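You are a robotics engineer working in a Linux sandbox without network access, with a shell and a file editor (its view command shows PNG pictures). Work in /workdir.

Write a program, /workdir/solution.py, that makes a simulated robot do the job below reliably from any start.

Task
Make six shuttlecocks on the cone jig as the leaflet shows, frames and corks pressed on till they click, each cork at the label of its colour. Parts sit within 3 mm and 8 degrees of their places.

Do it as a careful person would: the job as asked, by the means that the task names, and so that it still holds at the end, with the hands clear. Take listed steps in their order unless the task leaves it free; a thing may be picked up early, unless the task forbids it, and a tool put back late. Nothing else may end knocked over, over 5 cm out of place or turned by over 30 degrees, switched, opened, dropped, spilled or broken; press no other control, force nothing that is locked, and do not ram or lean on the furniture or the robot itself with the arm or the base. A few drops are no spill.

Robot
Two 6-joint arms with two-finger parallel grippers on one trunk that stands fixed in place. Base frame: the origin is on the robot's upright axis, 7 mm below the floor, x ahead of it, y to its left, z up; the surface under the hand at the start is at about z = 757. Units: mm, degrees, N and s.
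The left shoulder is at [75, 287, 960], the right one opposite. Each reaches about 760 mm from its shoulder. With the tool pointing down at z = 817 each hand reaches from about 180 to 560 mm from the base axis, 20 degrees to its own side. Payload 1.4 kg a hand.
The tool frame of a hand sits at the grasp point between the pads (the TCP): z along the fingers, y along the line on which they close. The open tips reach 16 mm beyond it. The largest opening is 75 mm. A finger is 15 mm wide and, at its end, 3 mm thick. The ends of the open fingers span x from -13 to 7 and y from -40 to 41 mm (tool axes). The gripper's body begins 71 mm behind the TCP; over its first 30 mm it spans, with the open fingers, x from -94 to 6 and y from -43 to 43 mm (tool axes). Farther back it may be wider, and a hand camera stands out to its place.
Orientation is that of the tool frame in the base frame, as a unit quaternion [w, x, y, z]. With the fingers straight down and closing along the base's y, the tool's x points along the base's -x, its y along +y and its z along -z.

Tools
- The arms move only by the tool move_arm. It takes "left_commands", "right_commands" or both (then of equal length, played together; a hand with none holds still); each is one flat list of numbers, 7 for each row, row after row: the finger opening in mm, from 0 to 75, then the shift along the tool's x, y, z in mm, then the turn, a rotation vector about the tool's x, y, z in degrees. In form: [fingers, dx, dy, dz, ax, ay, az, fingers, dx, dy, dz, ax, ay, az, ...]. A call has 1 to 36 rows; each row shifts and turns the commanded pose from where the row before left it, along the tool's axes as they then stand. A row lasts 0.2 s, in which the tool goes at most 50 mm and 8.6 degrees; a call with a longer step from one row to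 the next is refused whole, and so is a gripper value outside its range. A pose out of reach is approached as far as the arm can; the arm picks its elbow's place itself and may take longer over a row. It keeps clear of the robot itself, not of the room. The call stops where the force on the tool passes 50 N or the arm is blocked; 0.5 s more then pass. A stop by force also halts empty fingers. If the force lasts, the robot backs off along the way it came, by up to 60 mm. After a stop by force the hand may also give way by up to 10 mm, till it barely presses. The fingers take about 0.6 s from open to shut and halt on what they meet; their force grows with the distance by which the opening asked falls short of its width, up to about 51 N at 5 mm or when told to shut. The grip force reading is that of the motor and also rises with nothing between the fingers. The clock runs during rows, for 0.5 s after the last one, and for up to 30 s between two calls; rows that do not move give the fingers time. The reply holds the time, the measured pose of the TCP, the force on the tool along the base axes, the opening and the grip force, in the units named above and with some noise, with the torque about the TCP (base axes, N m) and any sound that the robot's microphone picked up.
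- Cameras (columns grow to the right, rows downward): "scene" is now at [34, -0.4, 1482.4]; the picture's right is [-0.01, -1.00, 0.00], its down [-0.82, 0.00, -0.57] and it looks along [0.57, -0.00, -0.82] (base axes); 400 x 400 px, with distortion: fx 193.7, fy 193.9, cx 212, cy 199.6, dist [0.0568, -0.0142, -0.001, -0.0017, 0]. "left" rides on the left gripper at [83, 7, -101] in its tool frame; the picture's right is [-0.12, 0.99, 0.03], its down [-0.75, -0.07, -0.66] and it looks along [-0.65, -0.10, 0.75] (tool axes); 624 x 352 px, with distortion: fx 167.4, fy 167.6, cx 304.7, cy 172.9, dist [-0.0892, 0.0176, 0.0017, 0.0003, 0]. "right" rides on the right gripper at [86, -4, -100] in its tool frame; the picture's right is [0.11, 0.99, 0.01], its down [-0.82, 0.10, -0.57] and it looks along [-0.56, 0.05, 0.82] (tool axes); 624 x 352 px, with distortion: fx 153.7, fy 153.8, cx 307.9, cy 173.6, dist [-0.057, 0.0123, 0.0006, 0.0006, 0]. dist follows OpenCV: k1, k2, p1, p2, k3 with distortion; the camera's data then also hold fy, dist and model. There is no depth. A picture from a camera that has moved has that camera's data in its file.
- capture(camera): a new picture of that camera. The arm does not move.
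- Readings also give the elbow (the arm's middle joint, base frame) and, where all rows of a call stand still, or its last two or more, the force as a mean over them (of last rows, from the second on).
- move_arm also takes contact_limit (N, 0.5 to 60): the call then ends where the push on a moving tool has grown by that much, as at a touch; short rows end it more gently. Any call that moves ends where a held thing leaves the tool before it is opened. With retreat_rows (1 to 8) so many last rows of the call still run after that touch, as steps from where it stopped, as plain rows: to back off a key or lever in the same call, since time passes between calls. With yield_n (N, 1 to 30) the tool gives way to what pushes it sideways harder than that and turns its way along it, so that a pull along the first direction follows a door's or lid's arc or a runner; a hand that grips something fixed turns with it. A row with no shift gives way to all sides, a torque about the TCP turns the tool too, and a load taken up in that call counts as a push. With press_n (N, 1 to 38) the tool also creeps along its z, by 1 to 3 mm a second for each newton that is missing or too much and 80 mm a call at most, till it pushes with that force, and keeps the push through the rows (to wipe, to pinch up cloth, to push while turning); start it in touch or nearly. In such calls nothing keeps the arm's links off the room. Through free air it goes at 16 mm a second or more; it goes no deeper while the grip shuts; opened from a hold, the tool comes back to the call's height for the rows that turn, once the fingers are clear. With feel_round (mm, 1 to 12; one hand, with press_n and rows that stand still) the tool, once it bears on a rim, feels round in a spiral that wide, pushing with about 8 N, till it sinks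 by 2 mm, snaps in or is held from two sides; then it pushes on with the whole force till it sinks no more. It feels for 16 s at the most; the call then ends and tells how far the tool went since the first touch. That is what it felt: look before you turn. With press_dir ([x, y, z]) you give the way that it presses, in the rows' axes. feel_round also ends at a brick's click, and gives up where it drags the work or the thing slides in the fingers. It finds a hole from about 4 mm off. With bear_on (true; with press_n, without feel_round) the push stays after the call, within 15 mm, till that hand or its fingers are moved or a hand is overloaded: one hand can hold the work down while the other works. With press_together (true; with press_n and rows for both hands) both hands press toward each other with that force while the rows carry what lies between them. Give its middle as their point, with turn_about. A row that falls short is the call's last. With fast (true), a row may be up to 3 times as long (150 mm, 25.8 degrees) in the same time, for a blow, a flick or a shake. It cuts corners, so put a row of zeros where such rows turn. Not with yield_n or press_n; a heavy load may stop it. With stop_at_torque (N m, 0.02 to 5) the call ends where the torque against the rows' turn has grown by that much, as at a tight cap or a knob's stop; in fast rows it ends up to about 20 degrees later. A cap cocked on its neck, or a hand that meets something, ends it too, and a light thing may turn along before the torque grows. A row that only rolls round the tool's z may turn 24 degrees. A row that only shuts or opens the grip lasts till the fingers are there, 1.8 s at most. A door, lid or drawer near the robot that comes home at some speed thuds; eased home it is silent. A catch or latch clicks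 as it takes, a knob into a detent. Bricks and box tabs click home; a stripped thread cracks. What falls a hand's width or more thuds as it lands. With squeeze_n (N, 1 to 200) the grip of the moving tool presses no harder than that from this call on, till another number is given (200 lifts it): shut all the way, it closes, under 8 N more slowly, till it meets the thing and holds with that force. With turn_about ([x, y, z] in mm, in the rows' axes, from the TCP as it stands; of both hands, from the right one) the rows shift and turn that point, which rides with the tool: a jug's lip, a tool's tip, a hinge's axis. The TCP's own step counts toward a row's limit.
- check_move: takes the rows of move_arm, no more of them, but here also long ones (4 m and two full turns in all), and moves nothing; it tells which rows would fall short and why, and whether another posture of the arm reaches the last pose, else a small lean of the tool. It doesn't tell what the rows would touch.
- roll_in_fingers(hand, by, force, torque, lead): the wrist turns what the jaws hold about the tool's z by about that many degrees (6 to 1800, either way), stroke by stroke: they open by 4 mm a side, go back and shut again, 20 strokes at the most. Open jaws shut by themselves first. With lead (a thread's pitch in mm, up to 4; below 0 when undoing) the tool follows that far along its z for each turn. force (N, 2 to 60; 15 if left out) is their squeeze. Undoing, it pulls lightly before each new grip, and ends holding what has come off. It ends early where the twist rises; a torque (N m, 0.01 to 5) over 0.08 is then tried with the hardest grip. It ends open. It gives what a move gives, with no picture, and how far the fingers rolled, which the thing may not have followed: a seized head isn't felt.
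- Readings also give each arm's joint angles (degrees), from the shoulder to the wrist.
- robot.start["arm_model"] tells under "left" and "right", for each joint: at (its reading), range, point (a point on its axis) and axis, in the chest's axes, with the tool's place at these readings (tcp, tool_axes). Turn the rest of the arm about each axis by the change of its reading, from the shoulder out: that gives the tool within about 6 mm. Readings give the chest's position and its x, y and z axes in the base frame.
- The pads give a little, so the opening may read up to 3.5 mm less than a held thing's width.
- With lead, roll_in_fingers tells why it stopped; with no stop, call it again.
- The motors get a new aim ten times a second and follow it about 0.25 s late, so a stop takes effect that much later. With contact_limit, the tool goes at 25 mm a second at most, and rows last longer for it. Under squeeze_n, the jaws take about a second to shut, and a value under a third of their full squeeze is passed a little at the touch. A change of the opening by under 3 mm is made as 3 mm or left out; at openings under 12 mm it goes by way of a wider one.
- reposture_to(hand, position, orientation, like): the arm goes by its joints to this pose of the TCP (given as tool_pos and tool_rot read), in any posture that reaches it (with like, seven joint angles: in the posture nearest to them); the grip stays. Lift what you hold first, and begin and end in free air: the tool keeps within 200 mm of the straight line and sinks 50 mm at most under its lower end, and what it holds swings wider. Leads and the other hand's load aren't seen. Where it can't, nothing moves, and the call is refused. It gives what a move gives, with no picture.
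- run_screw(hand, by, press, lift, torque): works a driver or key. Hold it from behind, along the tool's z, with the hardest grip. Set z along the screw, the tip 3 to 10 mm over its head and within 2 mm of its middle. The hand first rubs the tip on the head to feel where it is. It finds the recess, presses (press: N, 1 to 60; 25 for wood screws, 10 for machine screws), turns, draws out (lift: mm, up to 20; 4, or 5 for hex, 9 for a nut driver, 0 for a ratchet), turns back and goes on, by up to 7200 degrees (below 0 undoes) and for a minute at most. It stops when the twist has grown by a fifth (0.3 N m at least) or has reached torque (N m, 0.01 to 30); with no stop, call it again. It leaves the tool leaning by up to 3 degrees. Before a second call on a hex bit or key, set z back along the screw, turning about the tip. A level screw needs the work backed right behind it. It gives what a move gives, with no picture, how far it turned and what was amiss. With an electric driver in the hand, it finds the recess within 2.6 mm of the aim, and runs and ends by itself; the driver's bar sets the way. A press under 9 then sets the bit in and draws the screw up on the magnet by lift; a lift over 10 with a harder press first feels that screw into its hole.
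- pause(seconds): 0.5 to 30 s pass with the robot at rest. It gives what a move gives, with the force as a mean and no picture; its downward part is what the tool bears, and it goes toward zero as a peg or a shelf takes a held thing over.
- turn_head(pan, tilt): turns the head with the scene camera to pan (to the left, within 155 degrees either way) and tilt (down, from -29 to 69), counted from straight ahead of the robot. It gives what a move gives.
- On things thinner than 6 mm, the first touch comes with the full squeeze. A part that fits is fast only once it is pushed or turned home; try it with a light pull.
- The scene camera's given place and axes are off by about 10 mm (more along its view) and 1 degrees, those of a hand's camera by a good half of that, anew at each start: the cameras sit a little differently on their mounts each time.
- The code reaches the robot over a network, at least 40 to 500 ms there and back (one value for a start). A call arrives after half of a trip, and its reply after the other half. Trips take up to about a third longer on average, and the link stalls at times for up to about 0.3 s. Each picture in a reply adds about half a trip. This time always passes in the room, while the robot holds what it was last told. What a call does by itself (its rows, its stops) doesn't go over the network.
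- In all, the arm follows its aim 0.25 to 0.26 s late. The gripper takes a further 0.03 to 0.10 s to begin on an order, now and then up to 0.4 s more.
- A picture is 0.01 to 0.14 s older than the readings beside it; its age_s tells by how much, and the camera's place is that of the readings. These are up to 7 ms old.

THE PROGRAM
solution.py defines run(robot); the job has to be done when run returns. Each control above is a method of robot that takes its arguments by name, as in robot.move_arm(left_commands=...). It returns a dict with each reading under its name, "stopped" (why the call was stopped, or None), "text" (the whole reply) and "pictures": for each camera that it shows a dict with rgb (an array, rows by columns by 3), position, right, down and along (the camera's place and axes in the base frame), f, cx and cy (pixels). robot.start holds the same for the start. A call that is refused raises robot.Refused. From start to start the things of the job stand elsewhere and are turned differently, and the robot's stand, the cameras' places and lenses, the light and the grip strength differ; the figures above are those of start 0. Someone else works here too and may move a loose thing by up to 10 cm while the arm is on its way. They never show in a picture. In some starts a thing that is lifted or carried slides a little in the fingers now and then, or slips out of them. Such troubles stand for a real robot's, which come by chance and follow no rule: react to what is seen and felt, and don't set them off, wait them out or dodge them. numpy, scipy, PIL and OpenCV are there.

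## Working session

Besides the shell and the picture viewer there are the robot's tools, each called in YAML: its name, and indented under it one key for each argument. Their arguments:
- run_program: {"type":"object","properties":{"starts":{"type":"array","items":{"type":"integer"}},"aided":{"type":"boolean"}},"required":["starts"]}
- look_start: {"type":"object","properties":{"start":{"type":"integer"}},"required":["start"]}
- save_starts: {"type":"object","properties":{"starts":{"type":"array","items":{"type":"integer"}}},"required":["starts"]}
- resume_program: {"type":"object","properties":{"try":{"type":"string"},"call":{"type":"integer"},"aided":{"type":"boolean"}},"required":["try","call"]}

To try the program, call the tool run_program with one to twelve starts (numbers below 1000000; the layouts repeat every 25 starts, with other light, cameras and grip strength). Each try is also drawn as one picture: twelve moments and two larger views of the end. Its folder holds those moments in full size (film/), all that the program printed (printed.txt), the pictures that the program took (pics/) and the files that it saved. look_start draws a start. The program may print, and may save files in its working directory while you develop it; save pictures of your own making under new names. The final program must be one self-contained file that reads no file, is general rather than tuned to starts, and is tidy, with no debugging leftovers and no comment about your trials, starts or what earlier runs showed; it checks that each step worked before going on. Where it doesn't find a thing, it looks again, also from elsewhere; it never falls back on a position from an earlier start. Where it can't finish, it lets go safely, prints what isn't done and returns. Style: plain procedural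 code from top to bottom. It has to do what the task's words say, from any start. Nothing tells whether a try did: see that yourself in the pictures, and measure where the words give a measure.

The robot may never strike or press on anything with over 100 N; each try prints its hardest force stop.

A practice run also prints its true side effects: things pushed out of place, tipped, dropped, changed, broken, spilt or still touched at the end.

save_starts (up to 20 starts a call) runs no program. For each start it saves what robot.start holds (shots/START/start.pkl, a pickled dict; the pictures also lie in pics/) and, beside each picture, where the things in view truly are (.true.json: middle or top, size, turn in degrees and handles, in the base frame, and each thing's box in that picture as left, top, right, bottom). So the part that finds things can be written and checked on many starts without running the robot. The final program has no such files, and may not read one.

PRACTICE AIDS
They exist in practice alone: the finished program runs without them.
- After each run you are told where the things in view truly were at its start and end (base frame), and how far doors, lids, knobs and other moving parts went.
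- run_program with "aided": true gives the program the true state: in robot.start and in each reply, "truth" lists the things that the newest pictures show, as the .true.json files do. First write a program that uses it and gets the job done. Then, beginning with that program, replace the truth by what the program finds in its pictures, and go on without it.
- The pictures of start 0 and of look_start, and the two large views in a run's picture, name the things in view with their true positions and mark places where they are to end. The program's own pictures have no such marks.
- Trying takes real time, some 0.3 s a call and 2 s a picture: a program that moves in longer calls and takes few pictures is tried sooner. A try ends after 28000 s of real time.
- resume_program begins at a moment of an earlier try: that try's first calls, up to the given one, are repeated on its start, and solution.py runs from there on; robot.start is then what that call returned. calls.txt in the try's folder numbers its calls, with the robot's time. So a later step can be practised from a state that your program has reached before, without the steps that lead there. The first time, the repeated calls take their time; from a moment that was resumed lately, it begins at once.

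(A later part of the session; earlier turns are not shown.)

View /workdir/v/a.png

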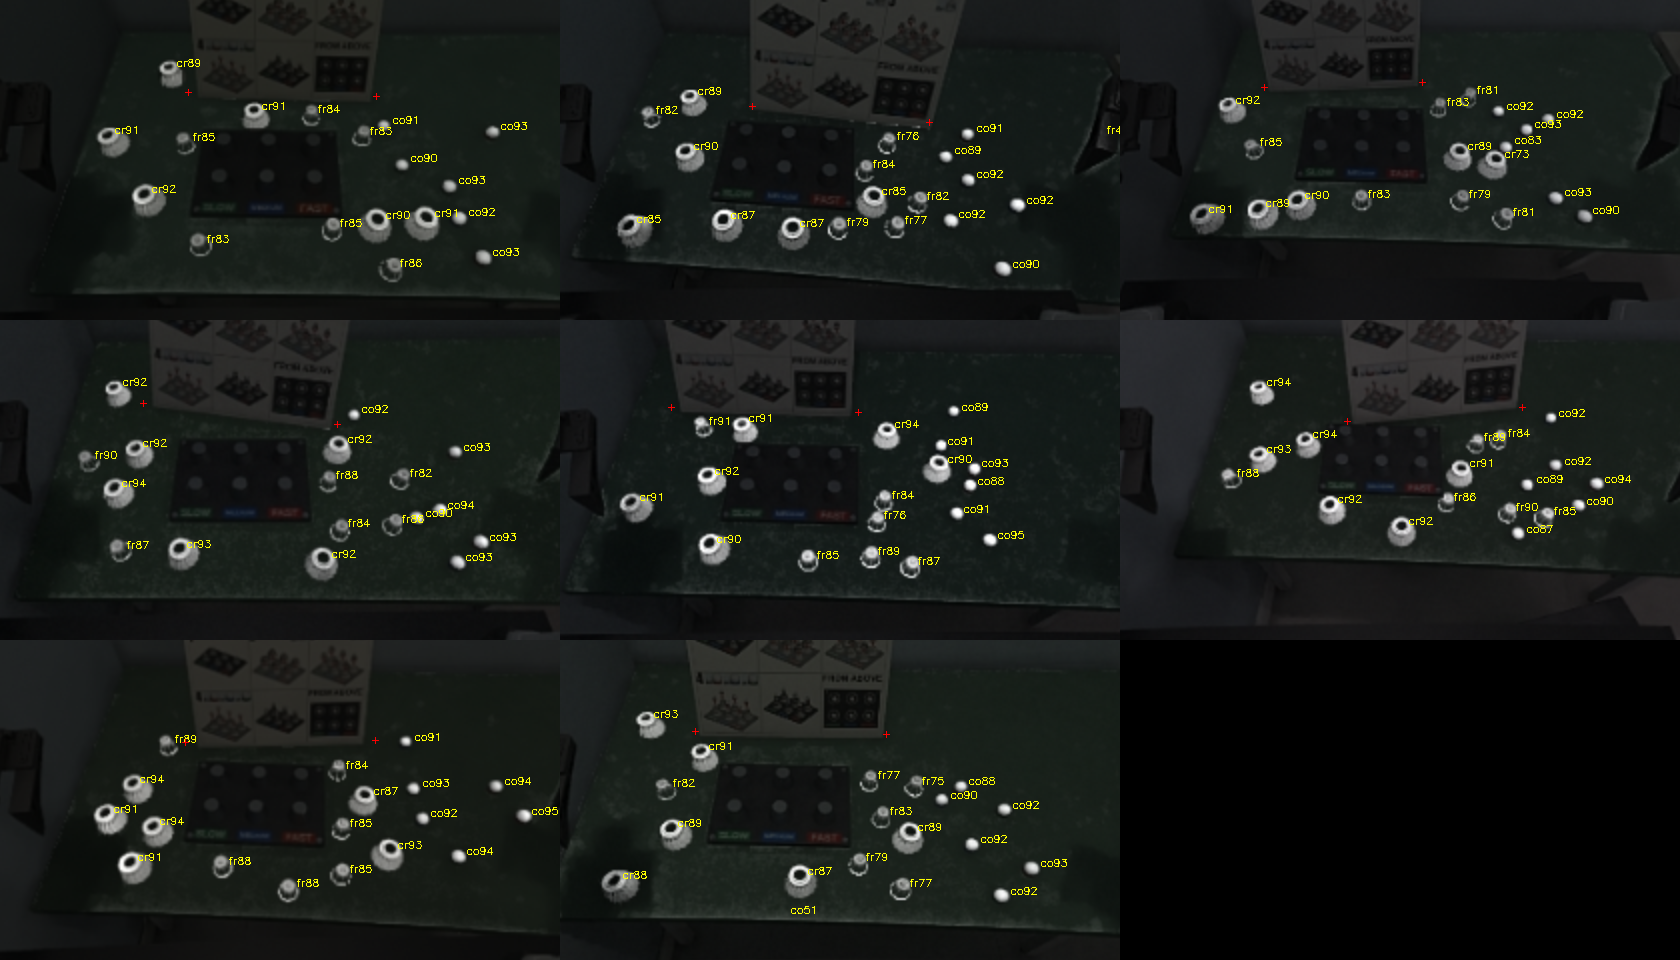

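```bash
cd /workdir && ls -la . src runs && cat src/p1_head.py src/p2_kin.py
```

```text
.:
total 157980
drwxr-xr-x  8 agent agent     4096 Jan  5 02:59 .
drwxr-xr-x 22 root  root      4096 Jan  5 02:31 ..
-rw-r--r--  1 agent agent 75819662 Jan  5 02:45 V.pkl
-rw-r--r--  1 agent agent 85812758 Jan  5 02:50 V7.pkl
-rw-r--r--  1 agent agent     2314 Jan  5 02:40 base.py
-rw-r--r--  1 agent agent     1036 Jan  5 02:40 e1.py
-rw-r--r--  1 agent agent      698 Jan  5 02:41 e2.py
-rw-r--r--  1 agent agent      964 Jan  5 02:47 e3.py
-rw-r--r--  1 agent agent     1392 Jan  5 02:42 geo.py
-rw-r--r--  1 agent agent      710 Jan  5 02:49 kin.py
-rw-r--r--  1 agent agent      420 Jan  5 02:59 load.py
-rw-r--r--  1 agent agent     1183 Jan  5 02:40 mont.py
drwxr-xr-x  2 agent agent     4096 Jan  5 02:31 pics
drwxr-xr-x 15 agent agent     4096 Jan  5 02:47 runs
drwxr-xr-x 27 agent agent     4096 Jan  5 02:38 shots
-rw-r--r--  1 agent agent     3278 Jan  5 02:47 solution.py
drwxr-xr-x  2 agent agent     4096 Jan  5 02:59 src
drwxr-xr-x  3 agent agent     4096 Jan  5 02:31 start0
-rw-r--r--  1 agent agent     3510 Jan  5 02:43 t1.py
-rw-r--r--  1 agent agent     3862 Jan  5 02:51 t10.py
-rw-r--r--  1 agent agent     2244 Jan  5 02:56 t11.py
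-rw-r--r--  1 agent agent     1220 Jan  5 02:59 t12.py
-rw-r--r--  1 agent agent      892 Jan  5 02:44 t2.py
-rw-r--r--  1 agent agent     1951 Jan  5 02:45 t3.py
-rw-r--r--  1 agent agent      560 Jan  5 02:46 t4.py
-rw-r--r--  1 agent agent     1346 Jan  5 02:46 t5.py
-rw-r--r--  1 agent agent      746 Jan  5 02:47 t6.py
-rw-r--r--  1 agent agent      680 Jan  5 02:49 t7.py
-rw-r--r--  1 agent agent     2194 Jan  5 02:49 t8.py
-rw-r--r--  1 agent agent      564 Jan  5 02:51 t9.py
-rw-r--r--  1 agent agent      563 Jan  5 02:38 tools_list.py
drwxr-xr-x  2 agent agent     4096 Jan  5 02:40 v
-rw-r--r--  1 agent agent     8288 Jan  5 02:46 vis.py

runs:
total 60
drwxr-xr-x 15 agent agent 4096 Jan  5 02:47 .
drwxr-xr-x  8 agent agent 4096 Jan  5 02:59 ..
drwxr-xr-x  3 agent agent 4096 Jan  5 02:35 002_start1
drwxr-xr-x  4 agent agent 4096 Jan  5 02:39 004_start1
drwxr-xr-x  4 agent agent 4096 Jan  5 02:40 005_start1
drwxr-xr-x  4 agent agent 4096 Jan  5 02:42 006_start0
drwxr-xr-x  4 agent agent 4096 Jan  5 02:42 006_start1
drwxr-xr-x  4 agent agent 4096 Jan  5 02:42 006_start2
drwxr-xr-x  4 agent agent 4096 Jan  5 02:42 006_start3
drwxr-xr-x  4 agent agent 4096 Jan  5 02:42 006_start4
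drwxr-xr-x  4 agent agent 4096 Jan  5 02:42 006_start5
drwxr-xr-x  4 agent agent 4096 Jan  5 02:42 006_start6
drwxr-xr-x  4 agent agent 4096 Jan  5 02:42 006_start7
drwxr-xr-x  4 agent agent 4096 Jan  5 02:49 007_start4
drwxr-xr-x  4 agent agent 4096 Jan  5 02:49 007_start6

src:
total 52
drwxr-xr-x 2 agent agent  4096 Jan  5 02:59 .
drwxr-xr-x 8 agent agent  4096 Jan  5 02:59 ..
-rw-r--r-- 1 agent agent  3740 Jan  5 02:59 p1_head.py
-rw-r--r-- 1 agent agent  3798 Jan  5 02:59 p2_kin.py
-rw-r--r-- 1 agent agent 14271 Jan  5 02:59 p3_vision.py
-rw-r--r-- 1 agent agent 10341 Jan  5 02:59 p4_map.py
-rw-r--r-- 1 agent agent  6620 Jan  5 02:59 p5_scene.py
"""Builds six shuttlecocks on the cone jig: all crowns, then all frames, then all corks.

The arms' readings are off by millimetres and degrees, so every picture is matched with drawn
models of the parts, and a Kalman filter keeps both a map of the table and the arms' errors.
Places are in the table frame: x and y as in the base frame, z = 0 on the table top.
Lengths are in mm. Sizes of the work are nominal and get multiplied by the estimated scale.
"""
from types import SimpleNamespace

import cv2
import numpy as np
from scipy import ndimage
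from scipy.spatial.transform import Rotation

HANDS = ('left', 'right')
SIDE = {'left': 1, 'right': -1}
KINDS = ('crown', 'frame', 'cork')
COLOURS = ('red', 'green', 'blue')
UP = np.array([0., 0., 1.])

# Bodies of revolution, drawn from the bottom up. A layer is (form, lower radius, lower height,
# upper radius, upper height, brightness of its side, brightness of its top).
LAYERS = {
    'crown': [('skirt', 32., 2., 22., 27.7, .6, .6), ('drum', 21.4, 27.7, 21.4, 36.6, .7, 1.),
              ('drum', 17.1, 36.6, 17.1, 40., .8, 1.), ('well', 12.2, 32.4, 12.2, 40., .5, 0.)],
    'frame': [('ring', 19.8, 0., 19.8, 2.8, 1.1, 1.1), ('ribs', 19., 2.5, 12.3, 34., .25, .25),
              ('skirt', 13.6, 27.5, 12.3, 34.5, .55, .55), ('drum', 12.4, 34., 12.3, 34.5, .7, .8),
              ('drum', 5.55, 34.5, 5.55, 40.6, .65, .8)],
    'cork': [('drum', 13.4, 0., 13.4, 5.7, -.05, .6), ('dome', 13.15, 5.7, 13.15, 9.85, .9, .9)],
    'cone': [('skirt', 27., 0., 15.8, 28.6, .15, .15), ('drum', 15.8, 28.6, 15.8, 33.6, .1, .7)],
    'label': [('label', 37., 0., 37., 0., 1., .7)],
}
MARK = {'crown': 37., 'frame': 20., 'cork': 12., 'cone': 33.6, 'label': 0.}  # height measured
RADIUS = {'crown': 32., 'frame': 20., 'cork': 13.5}
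HEIGHT = {'crown': 40., 'frame': 40.6, 'cork': 23.}
RING_BORE = 17.6
LABEL_HALF = (11.3, 35.3)
TEXT_HALF = (7., 31.)

# The jig, from the middle of its six cones.
PLATE_TOP = 12.4
PLATE_MIDDLE = np.array([-11., 0.])
PLATE_HALF = np.array([106., 149.])
CONE_ROWS = (45., -45.)
CONE_COLUMNS = (95., 0., -95.)
LABEL_ROW = -97.5
SEATED = {'crown': 12.6, 'frame': 49.2, 'cork': 83.7}  # height of each part's foot when home

LEAFLET_HALF_WIDTH = 228.
LEAFLET_LEAN = np.radians(27)

# The arms.
SHOULDER_HEIGHT = 960.
TABLE_GUESS = 750.
UPPER_ARM = 264.
FOREARM = np.array([245., 0., 60.])
WRIST = 74.
WRIST_TO_TCP = np.array([-44., 0., -166.3])
FLIP = np.diag([-1., 1., -1.])

# Outline of the two fingers as the hand camera sees it: tool x, distance from the pad, tool z.
FINGERS = np.array([
    [[3.3, 25.3, -68.2], [5.6, 23.8, -50.6], [6.3, 7.5, -12.6], [5.8, 2.9, 15.], [4.5, .7, 17.],
     [-8., -.1, 13.4], [-49.7, 2.1, -35.6]],
    [[6.2, 25.2, -60.6], [6.4, 25., -54.5], [6.3, 7.5, -12.4], [6.2, 2.6, 15.], [4.9, .4, 16.],
     [-7., -.1, 13.9], [-52.9, 2.2, -40.5]]])

# Layout of the filter's state, and of each arm's share of it.
SCALE = 0
JIG = slice(1, 4)
SCENE = slice(4, 10)
ARM = {'left': slice(10, 37), 'right': slice(37, 64)}
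FIRST_SPOT = 64
BASE, JOINTS, SAG, MOUNT, PLAY = (slice(0, 6), slice(6, 12), slice(12, 15), slice(15, 21),
                                  slice(21, 27))

S = SimpleNamespace()  # what is known so far in this run


def rot(vector):
    return cv2.Rodrigues(np.asarray(vector, float))[0]


def turn_of(matrix):
    return Rotation.from_matrix(matrix).as_rotvec()


def length(vector):
    return float(np.linalg.norm(vector))


def unit(vector):
    return vector / (length(vector) + 1e-12)


def blur(image, sigma):
    return cv2.GaussianBlur(image, (0, 0), sigma, borderType=cv2.BORDER_REPLICATE)


def disc_kernel(radius):
    return cv2.getStructuringElement(cv2.MORPH_ELLIPSE, (2 * radius + 1, 2 * radius + 1))


# ---------------------------------------------------------------- kinematics

def shoulder(hand):
    return np.array([60., 300. * SIDE[hand], SHOULDER_HEIGHT])


def tool_axes(yaw, tilt):
    """Fingers down and leaning by tilt toward the bearing yaw, closing on a level line."""
    return rot([0, 0, np.radians(yaw)]) @ rot([0, np.radians(180 - tilt), 0])


def bearing(hand, point):
    way = point[:2] - shoulder(hand)[:2]
    return np.degrees(np.arctan2(way[1], way[0]))


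def forward(hand, q):
    """Tool pose in the base frame for six joint angles in radians."""
    swing = rot([0, 0, q[0]])
    upper = swing @ rot([0, q[1], 0])
    fore = upper @ rot([0, q[2] - np.pi / 2, 0])
    wrist = fore @ rot([0, q[3] - np.pi / 2, 0])
    flange = wrist @ rot([q[4], 0, 0]) @ rot([0, 0, q[5]])
    place = (shoulder(hand) + 20 * swing[:, 0] + UPPER_ARM * upper[:, 2] + fore @ FOREARM
             - WRIST * wrist[:, 2] + flange @ WRIST_TO_TCP)
    return place, flange @ FLIP


def inverse(hand, place, axes):
    """Joint angles for a tool pose in the base frame, and the reach left over."""
    flange = axes @ FLIP
    w = place - flange @ WRIST_TO_TCP - shoulder(hand)
    swing = np.arctan2(w[1], w[0])
    m = rot([0, 0, -swing]) @ flange
    pitch = np.arctan2(m[0, 2], m[2, 2])
    out, up = np.hypot(w[0], w[1]) - 20 + WRIST * np.sin(pitch), w[2] + WRIST * np.cos(pitch)
    fore, span = length(FOREARM), np.hypot(out, up)
    bend = np.arccos(np.clip((span ** 2 - UPPER_ARM ** 2 - fore ** 2) / (2 * UPPER_ARM * fore), -1, 1))
    lift = np.arctan2(out, up) - np.arctan2(fore * np.sin(bend), UPPER_ARM + fore * np.cos(bend))
    elbow = bend + np.arctan2(FOREARM[2], FOREARM[0])
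    q = np.array([swing, lift, elbow, pitch + np.pi - lift - elbow,
                  -np.arcsin(np.clip(m[1, 2], -1, 1)), np.arctan2(m[1, 0], m[1, 1])])
    return q, UPPER_ARM + fore - span


def read_joints(hand, reply):
    a = reply[hand + '_joint angles']
    side = SIDE[hand]
    return np.radians([-side * a[0], a[1], a[3], a[4], side * (a[5] - 90), side * a[6]])


def read_pose(hand, reply):
    w, x, y, z = reply[hand + '_tool_rot']
    return np.array(reply[hand + '_tool_pos'], float), Rotation.from_quat([x, y, z, w]).as_matrix()


def corrected(x, hand, q, place, axes):
    """The true tool pose in the table frame, for a pose as it is read at the joint angles q."""
    errors = x[ARM[hand]]
    loads = np.array([np.sin(q[1]), np.cos(q[1] + q[2] - np.pi / 2) - 1, np.sin(q[1] + q[2] + q[3])])
    true_q = q + errors[JOINTS] + errors[PLAY] + np.r_[0, errors[SAG] * loads, 0, 0]
    (read_place, read_axes), (true_place, true_axes) = forward(hand, q), forward(hand, true_q)
    lean = rot(errors[BASE][3:])
    reach = lean @ (place - read_place + true_place - shoulder(hand))
    return (shoulder(hand) + reach + errors[BASE][:3] - TABLE_GUESS * UP,
            lean @ true_axes @ read_axes.T @ axes)


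def as_read(hand, place, axes):
    """What the readings will say when the tool truly has this pose in the table frame."""
    read_place, read_axes = place + TABLE_GUESS * UP, axes
    for _ in range(3):
        q, _ = inverse(hand, read_place, read_axes)
        true_place, true_axes = corrected(S.x, hand, q, read_place, read_axes)
        read_place, read_axes = read_place + place - true_place, axes @ true_axes.T @ read_axes
    return read_place, read_axes


def tool_pose(hand):
    return corrected(S.x, hand, read_joints(hand, S.reply), *read_pose(hand, S.reply))


def spare_reach(hand, place, axes):
    """How much farther the arm could stretch at this pose; below zero if it can't get there."""
    q, spare = inverse(hand, *as_read(hand, place, axes))
    within = np.all(np.abs(np.degrees(q)) < [140, 115, 170, 86, 80, 112])
    return spare if within else -100.
```

```bash
cd /workdir && cat src/p3_vision.py
```

```text
# ---------------------------------------------------------------- matching models with pictures

def make_lens(picture):
    matrix = np.array([[picture['f'], 0, picture['cx']],
                       [0, picture.get('fy', picture['f']), picture['cy']], [0, 0, 1.]])
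    dist = np.array(picture.get('dist', np.zeros(5)), float)
    rows, columns = picture['rgb'].shape[:2]
    grid = np.stack(np.meshgrid(np.arange(columns), np.arange(rows)), -1).astype(float)
    flat = cv2.undistortPointsIter(grid.reshape(-1, 1, 2), matrix, dist, None, None, (3, 60, 1e-9))
    rays = np.dstack([flat.reshape(rows, columns, 2), np.ones((rows, columns))])
    rays /= np.linalg.norm(rays, axis=2, keepdims=True)
    return SimpleNamespace(matrix=matrix, dist=dist, rays=rays.astype(np.float32),
                           size=np.array([columns, rows]), f=picture['f'])


def pixel(lens, points):
    """Column and row of points given in the camera's frame."""
    z = np.maximum(points[..., 2], np.hypot(points[..., 0], points[..., 1]) / 3.3 + 1e-6)
    x, y = points[..., 0] / z, points[..., 1] / z
    k1, k2, p1, p2, k3 = lens.dist
    r2 = np.minimum(x * x + y * y, 7.)
    gain = 1 + r2 * (k1 + r2 * (k2 + r2 * k3))
    bent = np.stack([x * gain + 2 * p1 * x * y + p2 * (r2 + 2 * x * x),
                     y * gain + p1 * (r2 + 2 * y * y) + 2 * p2 * x * y], -1)
    return bent * np.diag(lens.matrix)[:2] + lens.matrix[:2, 2]


def ray(lens, uv):
    return unit(cv2.getRectSubPix(lens.rays, (1, 1), (float(uv[0]), float(uv[1])))[0, 0].astype(float))


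def shape_of(kind):
    """A kind's layers, with heights counted from its mark."""
    return [(form, r0, h0 - MARK[kind], r1, h1 - MARK[kind], side, top)
            for form, r0, h0, r1, h1, side, top in LAYERS[kind]]


def stack_shape(level):
    """The layers of the first parts of a shuttlecock, with heights from the crown's mark."""
    rise = {kind: SEATED[kind] - SEATED['crown'] - MARK['crown'] for kind in KINDS}
    return [(form, r0, h0 + rise[kind], r1, h1 + rise[kind], side, top)
            for kind in KINDS[:level] for form, r0, h0, r1, h1, side, top in LAYERS[kind]]


def outline(lens, shape, centre, axes):
    """Pixels whose hull encloses a shape; centre and axes are in the camera's frame."""
    rings = [ring for layer in shape for ring in (layer[1:3], layer[3:5])]
    if shape[-1][0] == 'dome':
        radius, height = rings[-1]
        rings += [(radius * np.cos(a), height + radius * np.sin(a)) for a in (.5, 1., 1.5)]
    a = np.linspace(0, 2 * np.pi, 16, endpoint=False)
    points = np.vstack([np.c_[r * np.cos(a), r * np.sin(a), a * 0 + h] for r, h in rings])
    if shape[0][0] == 'label':
        points[:, 0] = np.clip(points[:, 0], -LABEL_HALF[0], LABEL_HALF[0])
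    return pixel(lens, centre + S.x[SCALE] * points @ axes.T)


def window(lens, pixels, margin):
    low = np.clip(np.floor(pixels.min(0) - margin).astype(int), 0, lens.size)
    high = np.clip(np.ceil(pixels.max(0) + margin + 1).astype(int), 0, lens.size)
    return slice(low[1], high[1]), slice(low[0], high[0])


def hide(free, pixels, margin=2):
    hull = cv2.convexHull(np.round(pixels).astype(np.int32))
    cv2.fillConvexPoly(free, hull, 0)
    cv2.polylines(free, [hull], True, 0, 2 * margin + 1)


def inside(distance):
    """Share of each pixel in which a signed distance is below zero."""
    slope = np.hypot(*np.gradient(distance))
    return np.clip(.5 - distance / np.maximum(slope, 1e-6), 0, 1)


def draw(shape, rays, centre, axes):
    """The faces of a shape as [coverage, usual brightness, shading terms]."""
    eye = (-(centre @ axes) / S.x[SCALE]).astype(np.float32)
    rays = rays @ axes.astype(np.float32)
    fall = np.minimum(rays[..., 2], -.02)
    mx, my = rays[..., 0] / fall, rays[..., 1] / fall
    px, py = eye[0] - mx * eye[2], eye[1] - my * eye[2]
    slant = mx * mx + my * my + 1e-9
    nearest, miss = -(px * mx + py * my) / slant, np.abs(px * my - py * mx) / np.sqrt(slant)
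    ex, ey = unit(eye[:2])

    def circle(r, h):
        return inside(np.hypot(px + mx * h, py + my * h) - r)

    def across_and_toward(r, h):
        x, y = (px + mx * h) / r, (py + my * h) / r
        return [np.clip(x * ey - y * ex, -1, 1), np.clip(x * ex + y * ey, -1.5, 1.5)]

    def box(half):
        return inside(px - half[0]) * inside(-px - half[0]) * inside(np.abs(py) - half[1])

    faces = []
    for form, r0, h0, r1, h1, side, top in shape:
        if form == 'label':
            return [[box(LABEL_HALF) - box(TEXT_HALF), side, [py / r0]], [box(TEXT_HALF), top, [py / r0]]]
        taper = (r1 - r0) / (h1 - h0)
        h = np.clip(nearest + taper * miss / np.sqrt(slant * np.maximum(slant - taper ** 2, 1e-12)), h0, h1)
        cover = circle(r0 + taper * (h - h0), h)
        u, v = across_and_toward((r0 + r1) / 2, (h0 + h1) / 2)
        if form == 'well':
            cover = circle(r1, h1)
            through = np.minimum(cover, circle(r0, h0))
            new = [[cover - through, side, [u]], [through, top, [v]]]
        elif form == 'ring':
            cover = np.maximum(cover - np.minimum(circle(RING_BORE, h0), circle(RING_BORE, h1)), 0)
            new = [[cover, side, [u, v]]]
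        elif form == 'ribs':
            new = [[cover * (1 - faces[-1][0]), side, [u * u]]]
            cover = 0
        elif form == 'dome':
            start = eye - np.float32([0, 0, h1])
            offset = (start - rays * (rays @ start)[..., None]) / r1
            apart = np.linalg.norm(offset, axis=2)
            cover = np.maximum(cover, inside(apart - 1))
            v = offset @ np.cross(unit(start), np.float32([ey, -ex, 0]))
            new = [[cover, side, [u, v, np.sqrt(np.maximum(1.05 - apart ** 2, .05))]]]
        elif form == 'skirt':
            new = [[cover, side, [u, v, u * u]]]
        else:
            lid = np.minimum(circle(r1, h1), cover)
            new = [[cover - lid, side, [u]], [lid, top, across_and_toward(r1, h1)]]
        for face in faces:
            face[0] = face[0] * (1 - cover)
        faces += new
    return faces


def template(faces):
    return blur(sum(cover * grey for cover, grey, _ in faces).astype(np.float32), .8)


def shading_terms(faces):
    return np.dstack([cover * term for cover, _, terms in faces for term in [1] + terms]).astype(np.float32)


def detail(image, sigma=2.5):
    return image - blur(image, sigma)


def match_map(view, shape, centre, axes, radius):
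    """Correlation of the drawn shape with the picture, for shifts of up to radius pixels."""
    rows, columns = window(view.lens, outline(view.lens, shape, centre, axes), 3)
    rays = view.lens.rays[rows, columns]
    if min(rays.shape[:2]) < 6:
        return np.zeros((2 * radius + 1, 2 * radius + 1), np.float32)
    image = view.vivid if shape[0][0] == 'label' else view.bright
    padded = cv2.copyMakeBorder(image, radius, radius, radius, radius, cv2.BORDER_CONSTANT)
    area = padded[rows.start:rows.stop + 2 * radius, columns.start:columns.stop + 2 * radius]
    return cv2.matchTemplate(area, detail(template(draw(shape, rays, centre, axes)), 4), cv2.TM_CCOEFF_NORMED)


def search(view, shape, centre, axes, radius):
    """The centre, moved across the picture to where the shape matches best."""
    scores = match_map(view, shape, centre, axes, radius)
    dv, du = np.mgrid[-radius:radius + 1, -radius:radius + 1]
    best = np.argmax(scores - .1 * (du ** 2 + dv ** 2) / radius ** 2)
    return ray(view.lens, pixel(view.lens, centre) + [du.flat[best], dv.flat[best]]) * length(centre)


def fit(view, free, shape, centre, axes, may_tilt=False):
    """Fits a shape to the picture to a fraction of a pixel, each face with a colour of its own.

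    Gives its centre and axes in the camera's frame, their covariance, and the share of the
    picture's detail that the shape explains; or None if too little of it is in free view.
    """
    lens, distance = view.lens, length(centre)
    area = window(lens, outline(lens, shape, centre, axes), 5)
    rays = lens.rays[area]
    if min(rays.shape[:2]) < 8:
        return None
    data = detail((view.chroma if shape[0][0] == 'label' else view.rgb)[area])
    crisp = draw(shape, rays, centre, axes)[shape[0][0] == 'skirt':]
    near = cv2.dilate((sum(face[0] for face in crisp) > .3).astype(np.uint8), disc_kernel(3)) > 0
    used = near & (free[area] > 0)
    if used.sum() < max(30, .45 * near.sum()):
        return None
    along = centre / distance
    across = unit(np.cross([0, 1, 0], along))
    steps = np.zeros((5 if may_tilt else 3, 6))
    steps[:3, :3] = np.array([across * .2 / lens.f, np.cross(along, across) * .2 / lens.f, along * .01]) * distance
    steps[3:, 3:] = .01 * axes.T[:len(steps) - 3]
    leash = 1 / np.array([15., 15., 3., 15., 15.])[:len(steps)] ** 2
    wanted, weight, total = data[used], np.ones(used.sum()), np.zeros(len(steps))
    for _ in range(12 if may_tilt else 8):
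        terms = shading_terms(draw(shape, rays, centre, axes))
        basis = detail(blur(terms, .7))[used].astype(float)
        for _ in range(2):
            weighted = basis * weight[:, None]
            solver = np.linalg.solve(weighted.T @ basis + .02 * np.eye(basis.shape[1]), weighted.T)
            colours = solver @ wanted
            rest = wanted - basis @ colours
            energy = np.zeros(used.shape, np.float32)
            energy[used] = (rest ** 2).sum(1)
            energy = blur(energy, 1.)[used]
            weight = 1 / (1 + energy / (4 * np.median(energy) + 1e-6))
        slopes = []
        for step in steps:
            change = shading_terms(draw(shape, rays, centre + step[:3], rot(step[3:]) @ axes)) - terms
            slope = detail(blur(change @ colours.astype(np.float32), .7))[used]
            slopes.append(slope - basis @ (solver @ slope))
        slopes = np.array(slopes)
        noise = 10 * weight @ (rest ** 2).sum(1) / weight.sum() + 1e-6
        information = np.einsum('n,knc,lnc->kl', weight, slopes, slopes) / noise
        pull = np.einsum('n,knc,nc->k', weight, slopes, rest) / noise
        move = np.linalg.solve(information + np.diag(leash), pull - leash * total)
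        move *= min(1, 5 / (np.abs(move).max() + 1e-9))
        total += move
        centre, axes = centre + move @ steps[:, :3], rot(move @ steps[:, 3:]) @ axes
        if np.abs(move).max() < .1:
            break
    spread = steps.T @ np.linalg.inv(information + 1e-4 * np.eye(len(steps))) @ steps
    sideways = .15 ** 2 + (.15 * distance / lens.f) ** 2
    spread[:3, :3] += sideways * np.eye(3) + (.02 * distance) ** 2 * np.outer(along, along)
    return SimpleNamespace(centre=centre, axes=axes, spread=spread,
                           score=1 - (rest ** 2).sum() / ((wanted ** 2).sum() + 1e-6))


def finger_corners(hand, opening):
    """The outline of both fingers in the tool frame."""
    signs = np.array([[SIDE[hand]], [-SIDE[hand]]])
    return np.stack([FINGERS[..., 0], signs * (FINGERS[..., 1] + opening / 2), FINGERS[..., 2]], -1)


def mount_of(hand, error):
    place, axes = S.mount[hand]
    return place + error[:3], rot(error[3:]) @ axes


def finger_edges(hand, opening, error):
    """Pixels along the fingers' outline and their outward normals, for a given mount error."""
    points, ways = [], []
    for corners in finger_corners(hand, opening):
        for a, b, count in zip(corners, corners[1:], (4, 10, 5, 2, 4, 10)):
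            points.append(a + np.outer(np.arange(1, count + 1) / (count + 1), b - a))
            ways.append(np.tile((b - a) * np.sign(corners[0, 1]), (count, 1)))
    place, axes = mount_of(hand, error)
    points, ways = np.vstack(points) - place, np.vstack(ways)
    pixels = pixel(S.lens[hand], points @ axes)
    along = pixel(S.lens[hand], (points + .01 * ways) @ axes) - pixels
    return pixels, along[:, ::-1] * [-1, 1] / np.linalg.norm(along, axis=1, keepdims=True)


def rise_across(image, pixels, normals, shifts):
    def sample(extra):
        spots = pixels[:, None] + normals[:, None] * (shifts + extra)[:, None]
        return ndimage.map_coordinates(image, [spots[..., 1], spots[..., 0]], order=1, mode='nearest')
    return sample(.7) - sample(-.7)


def find_mount(hand, views):
    """The error of the hand camera's given mount, from where it sees the open fingers."""
    opening = views[0].opening
    images = [blur(view.rgb[..., 1], .6) for view in views]
    coarse = np.log(blur(np.mean(images, 0), 2.) + 10)
    span = np.arange(-16., 17., 2.)
    guesses = [np.array([x, y, z, 0, 0, 0]) for x in span for y in span for z in span]
    error = max(guesses, key=lambda guess: np.minimum(
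        rise_across(coarse, *finger_edges(hand, opening, guess), np.zeros(1)), .2).sum())
    sigma = np.array([6., 6., 6., .008, .008, .008])
    for reach in (5., 4., 3., 2., 2., 2.):
        pixels, normals = finger_edges(hand, opening, error)
        shifts = np.arange(-reach, reach + .01, .1)
        rises = np.vstack([rise_across(image, pixels, normals, shifts) for image in images])
        rises = ndimage.gaussian_filter1d(rises, 3, axis=1)
        found = shifts[rises.argmax(1)]
        weight = ((rises.max(1) > 6) & (np.abs(found) < reach - .05)) / (.01 * reach ** 3 + found ** 2)
        slopes = np.stack([((finger_edges(hand, opening, error + step)[0] - pixels) * normals).sum(1)
                           for step in np.diag(sigma * .01)], 1) * 100
        slopes = np.tile(slopes, (len(images), 1))
        weighted = .25 * slopes.T * weight
        error = error + sigma * np.linalg.solve(weighted @ slopes + np.eye(6), weighted @ found - error / sigma)
    return error


def free_pixels(view):
    """Mask of the pixels that the gripper doesn't cover."""
    free = np.zeros(view.rgb.shape[:2], np.uint8)
    free[2:-2, 2:-2] = 1
    if view.camera in HANDS:
        place, axes = mount_of(view.camera, S.x[ARM[view.camera]][MOUNT])
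        for corners in finger_corners(view.camera, view.opening):
            pixels = pixel(view.lens, (np.vstack([corners, corners[-1] - [15, 0, 25]]) - place) @ axes)
            hide(free, pixels[2:])
            hide(free, pixels[[0, 1, 2, 6, 7]])
        body = np.array([[x, y, z] for x in (-60, 6) for y in (-45, 45) for z in (-68, -130)])
        hide(free, pixel(view.lens, (body - place) @ axes))
    return free
```

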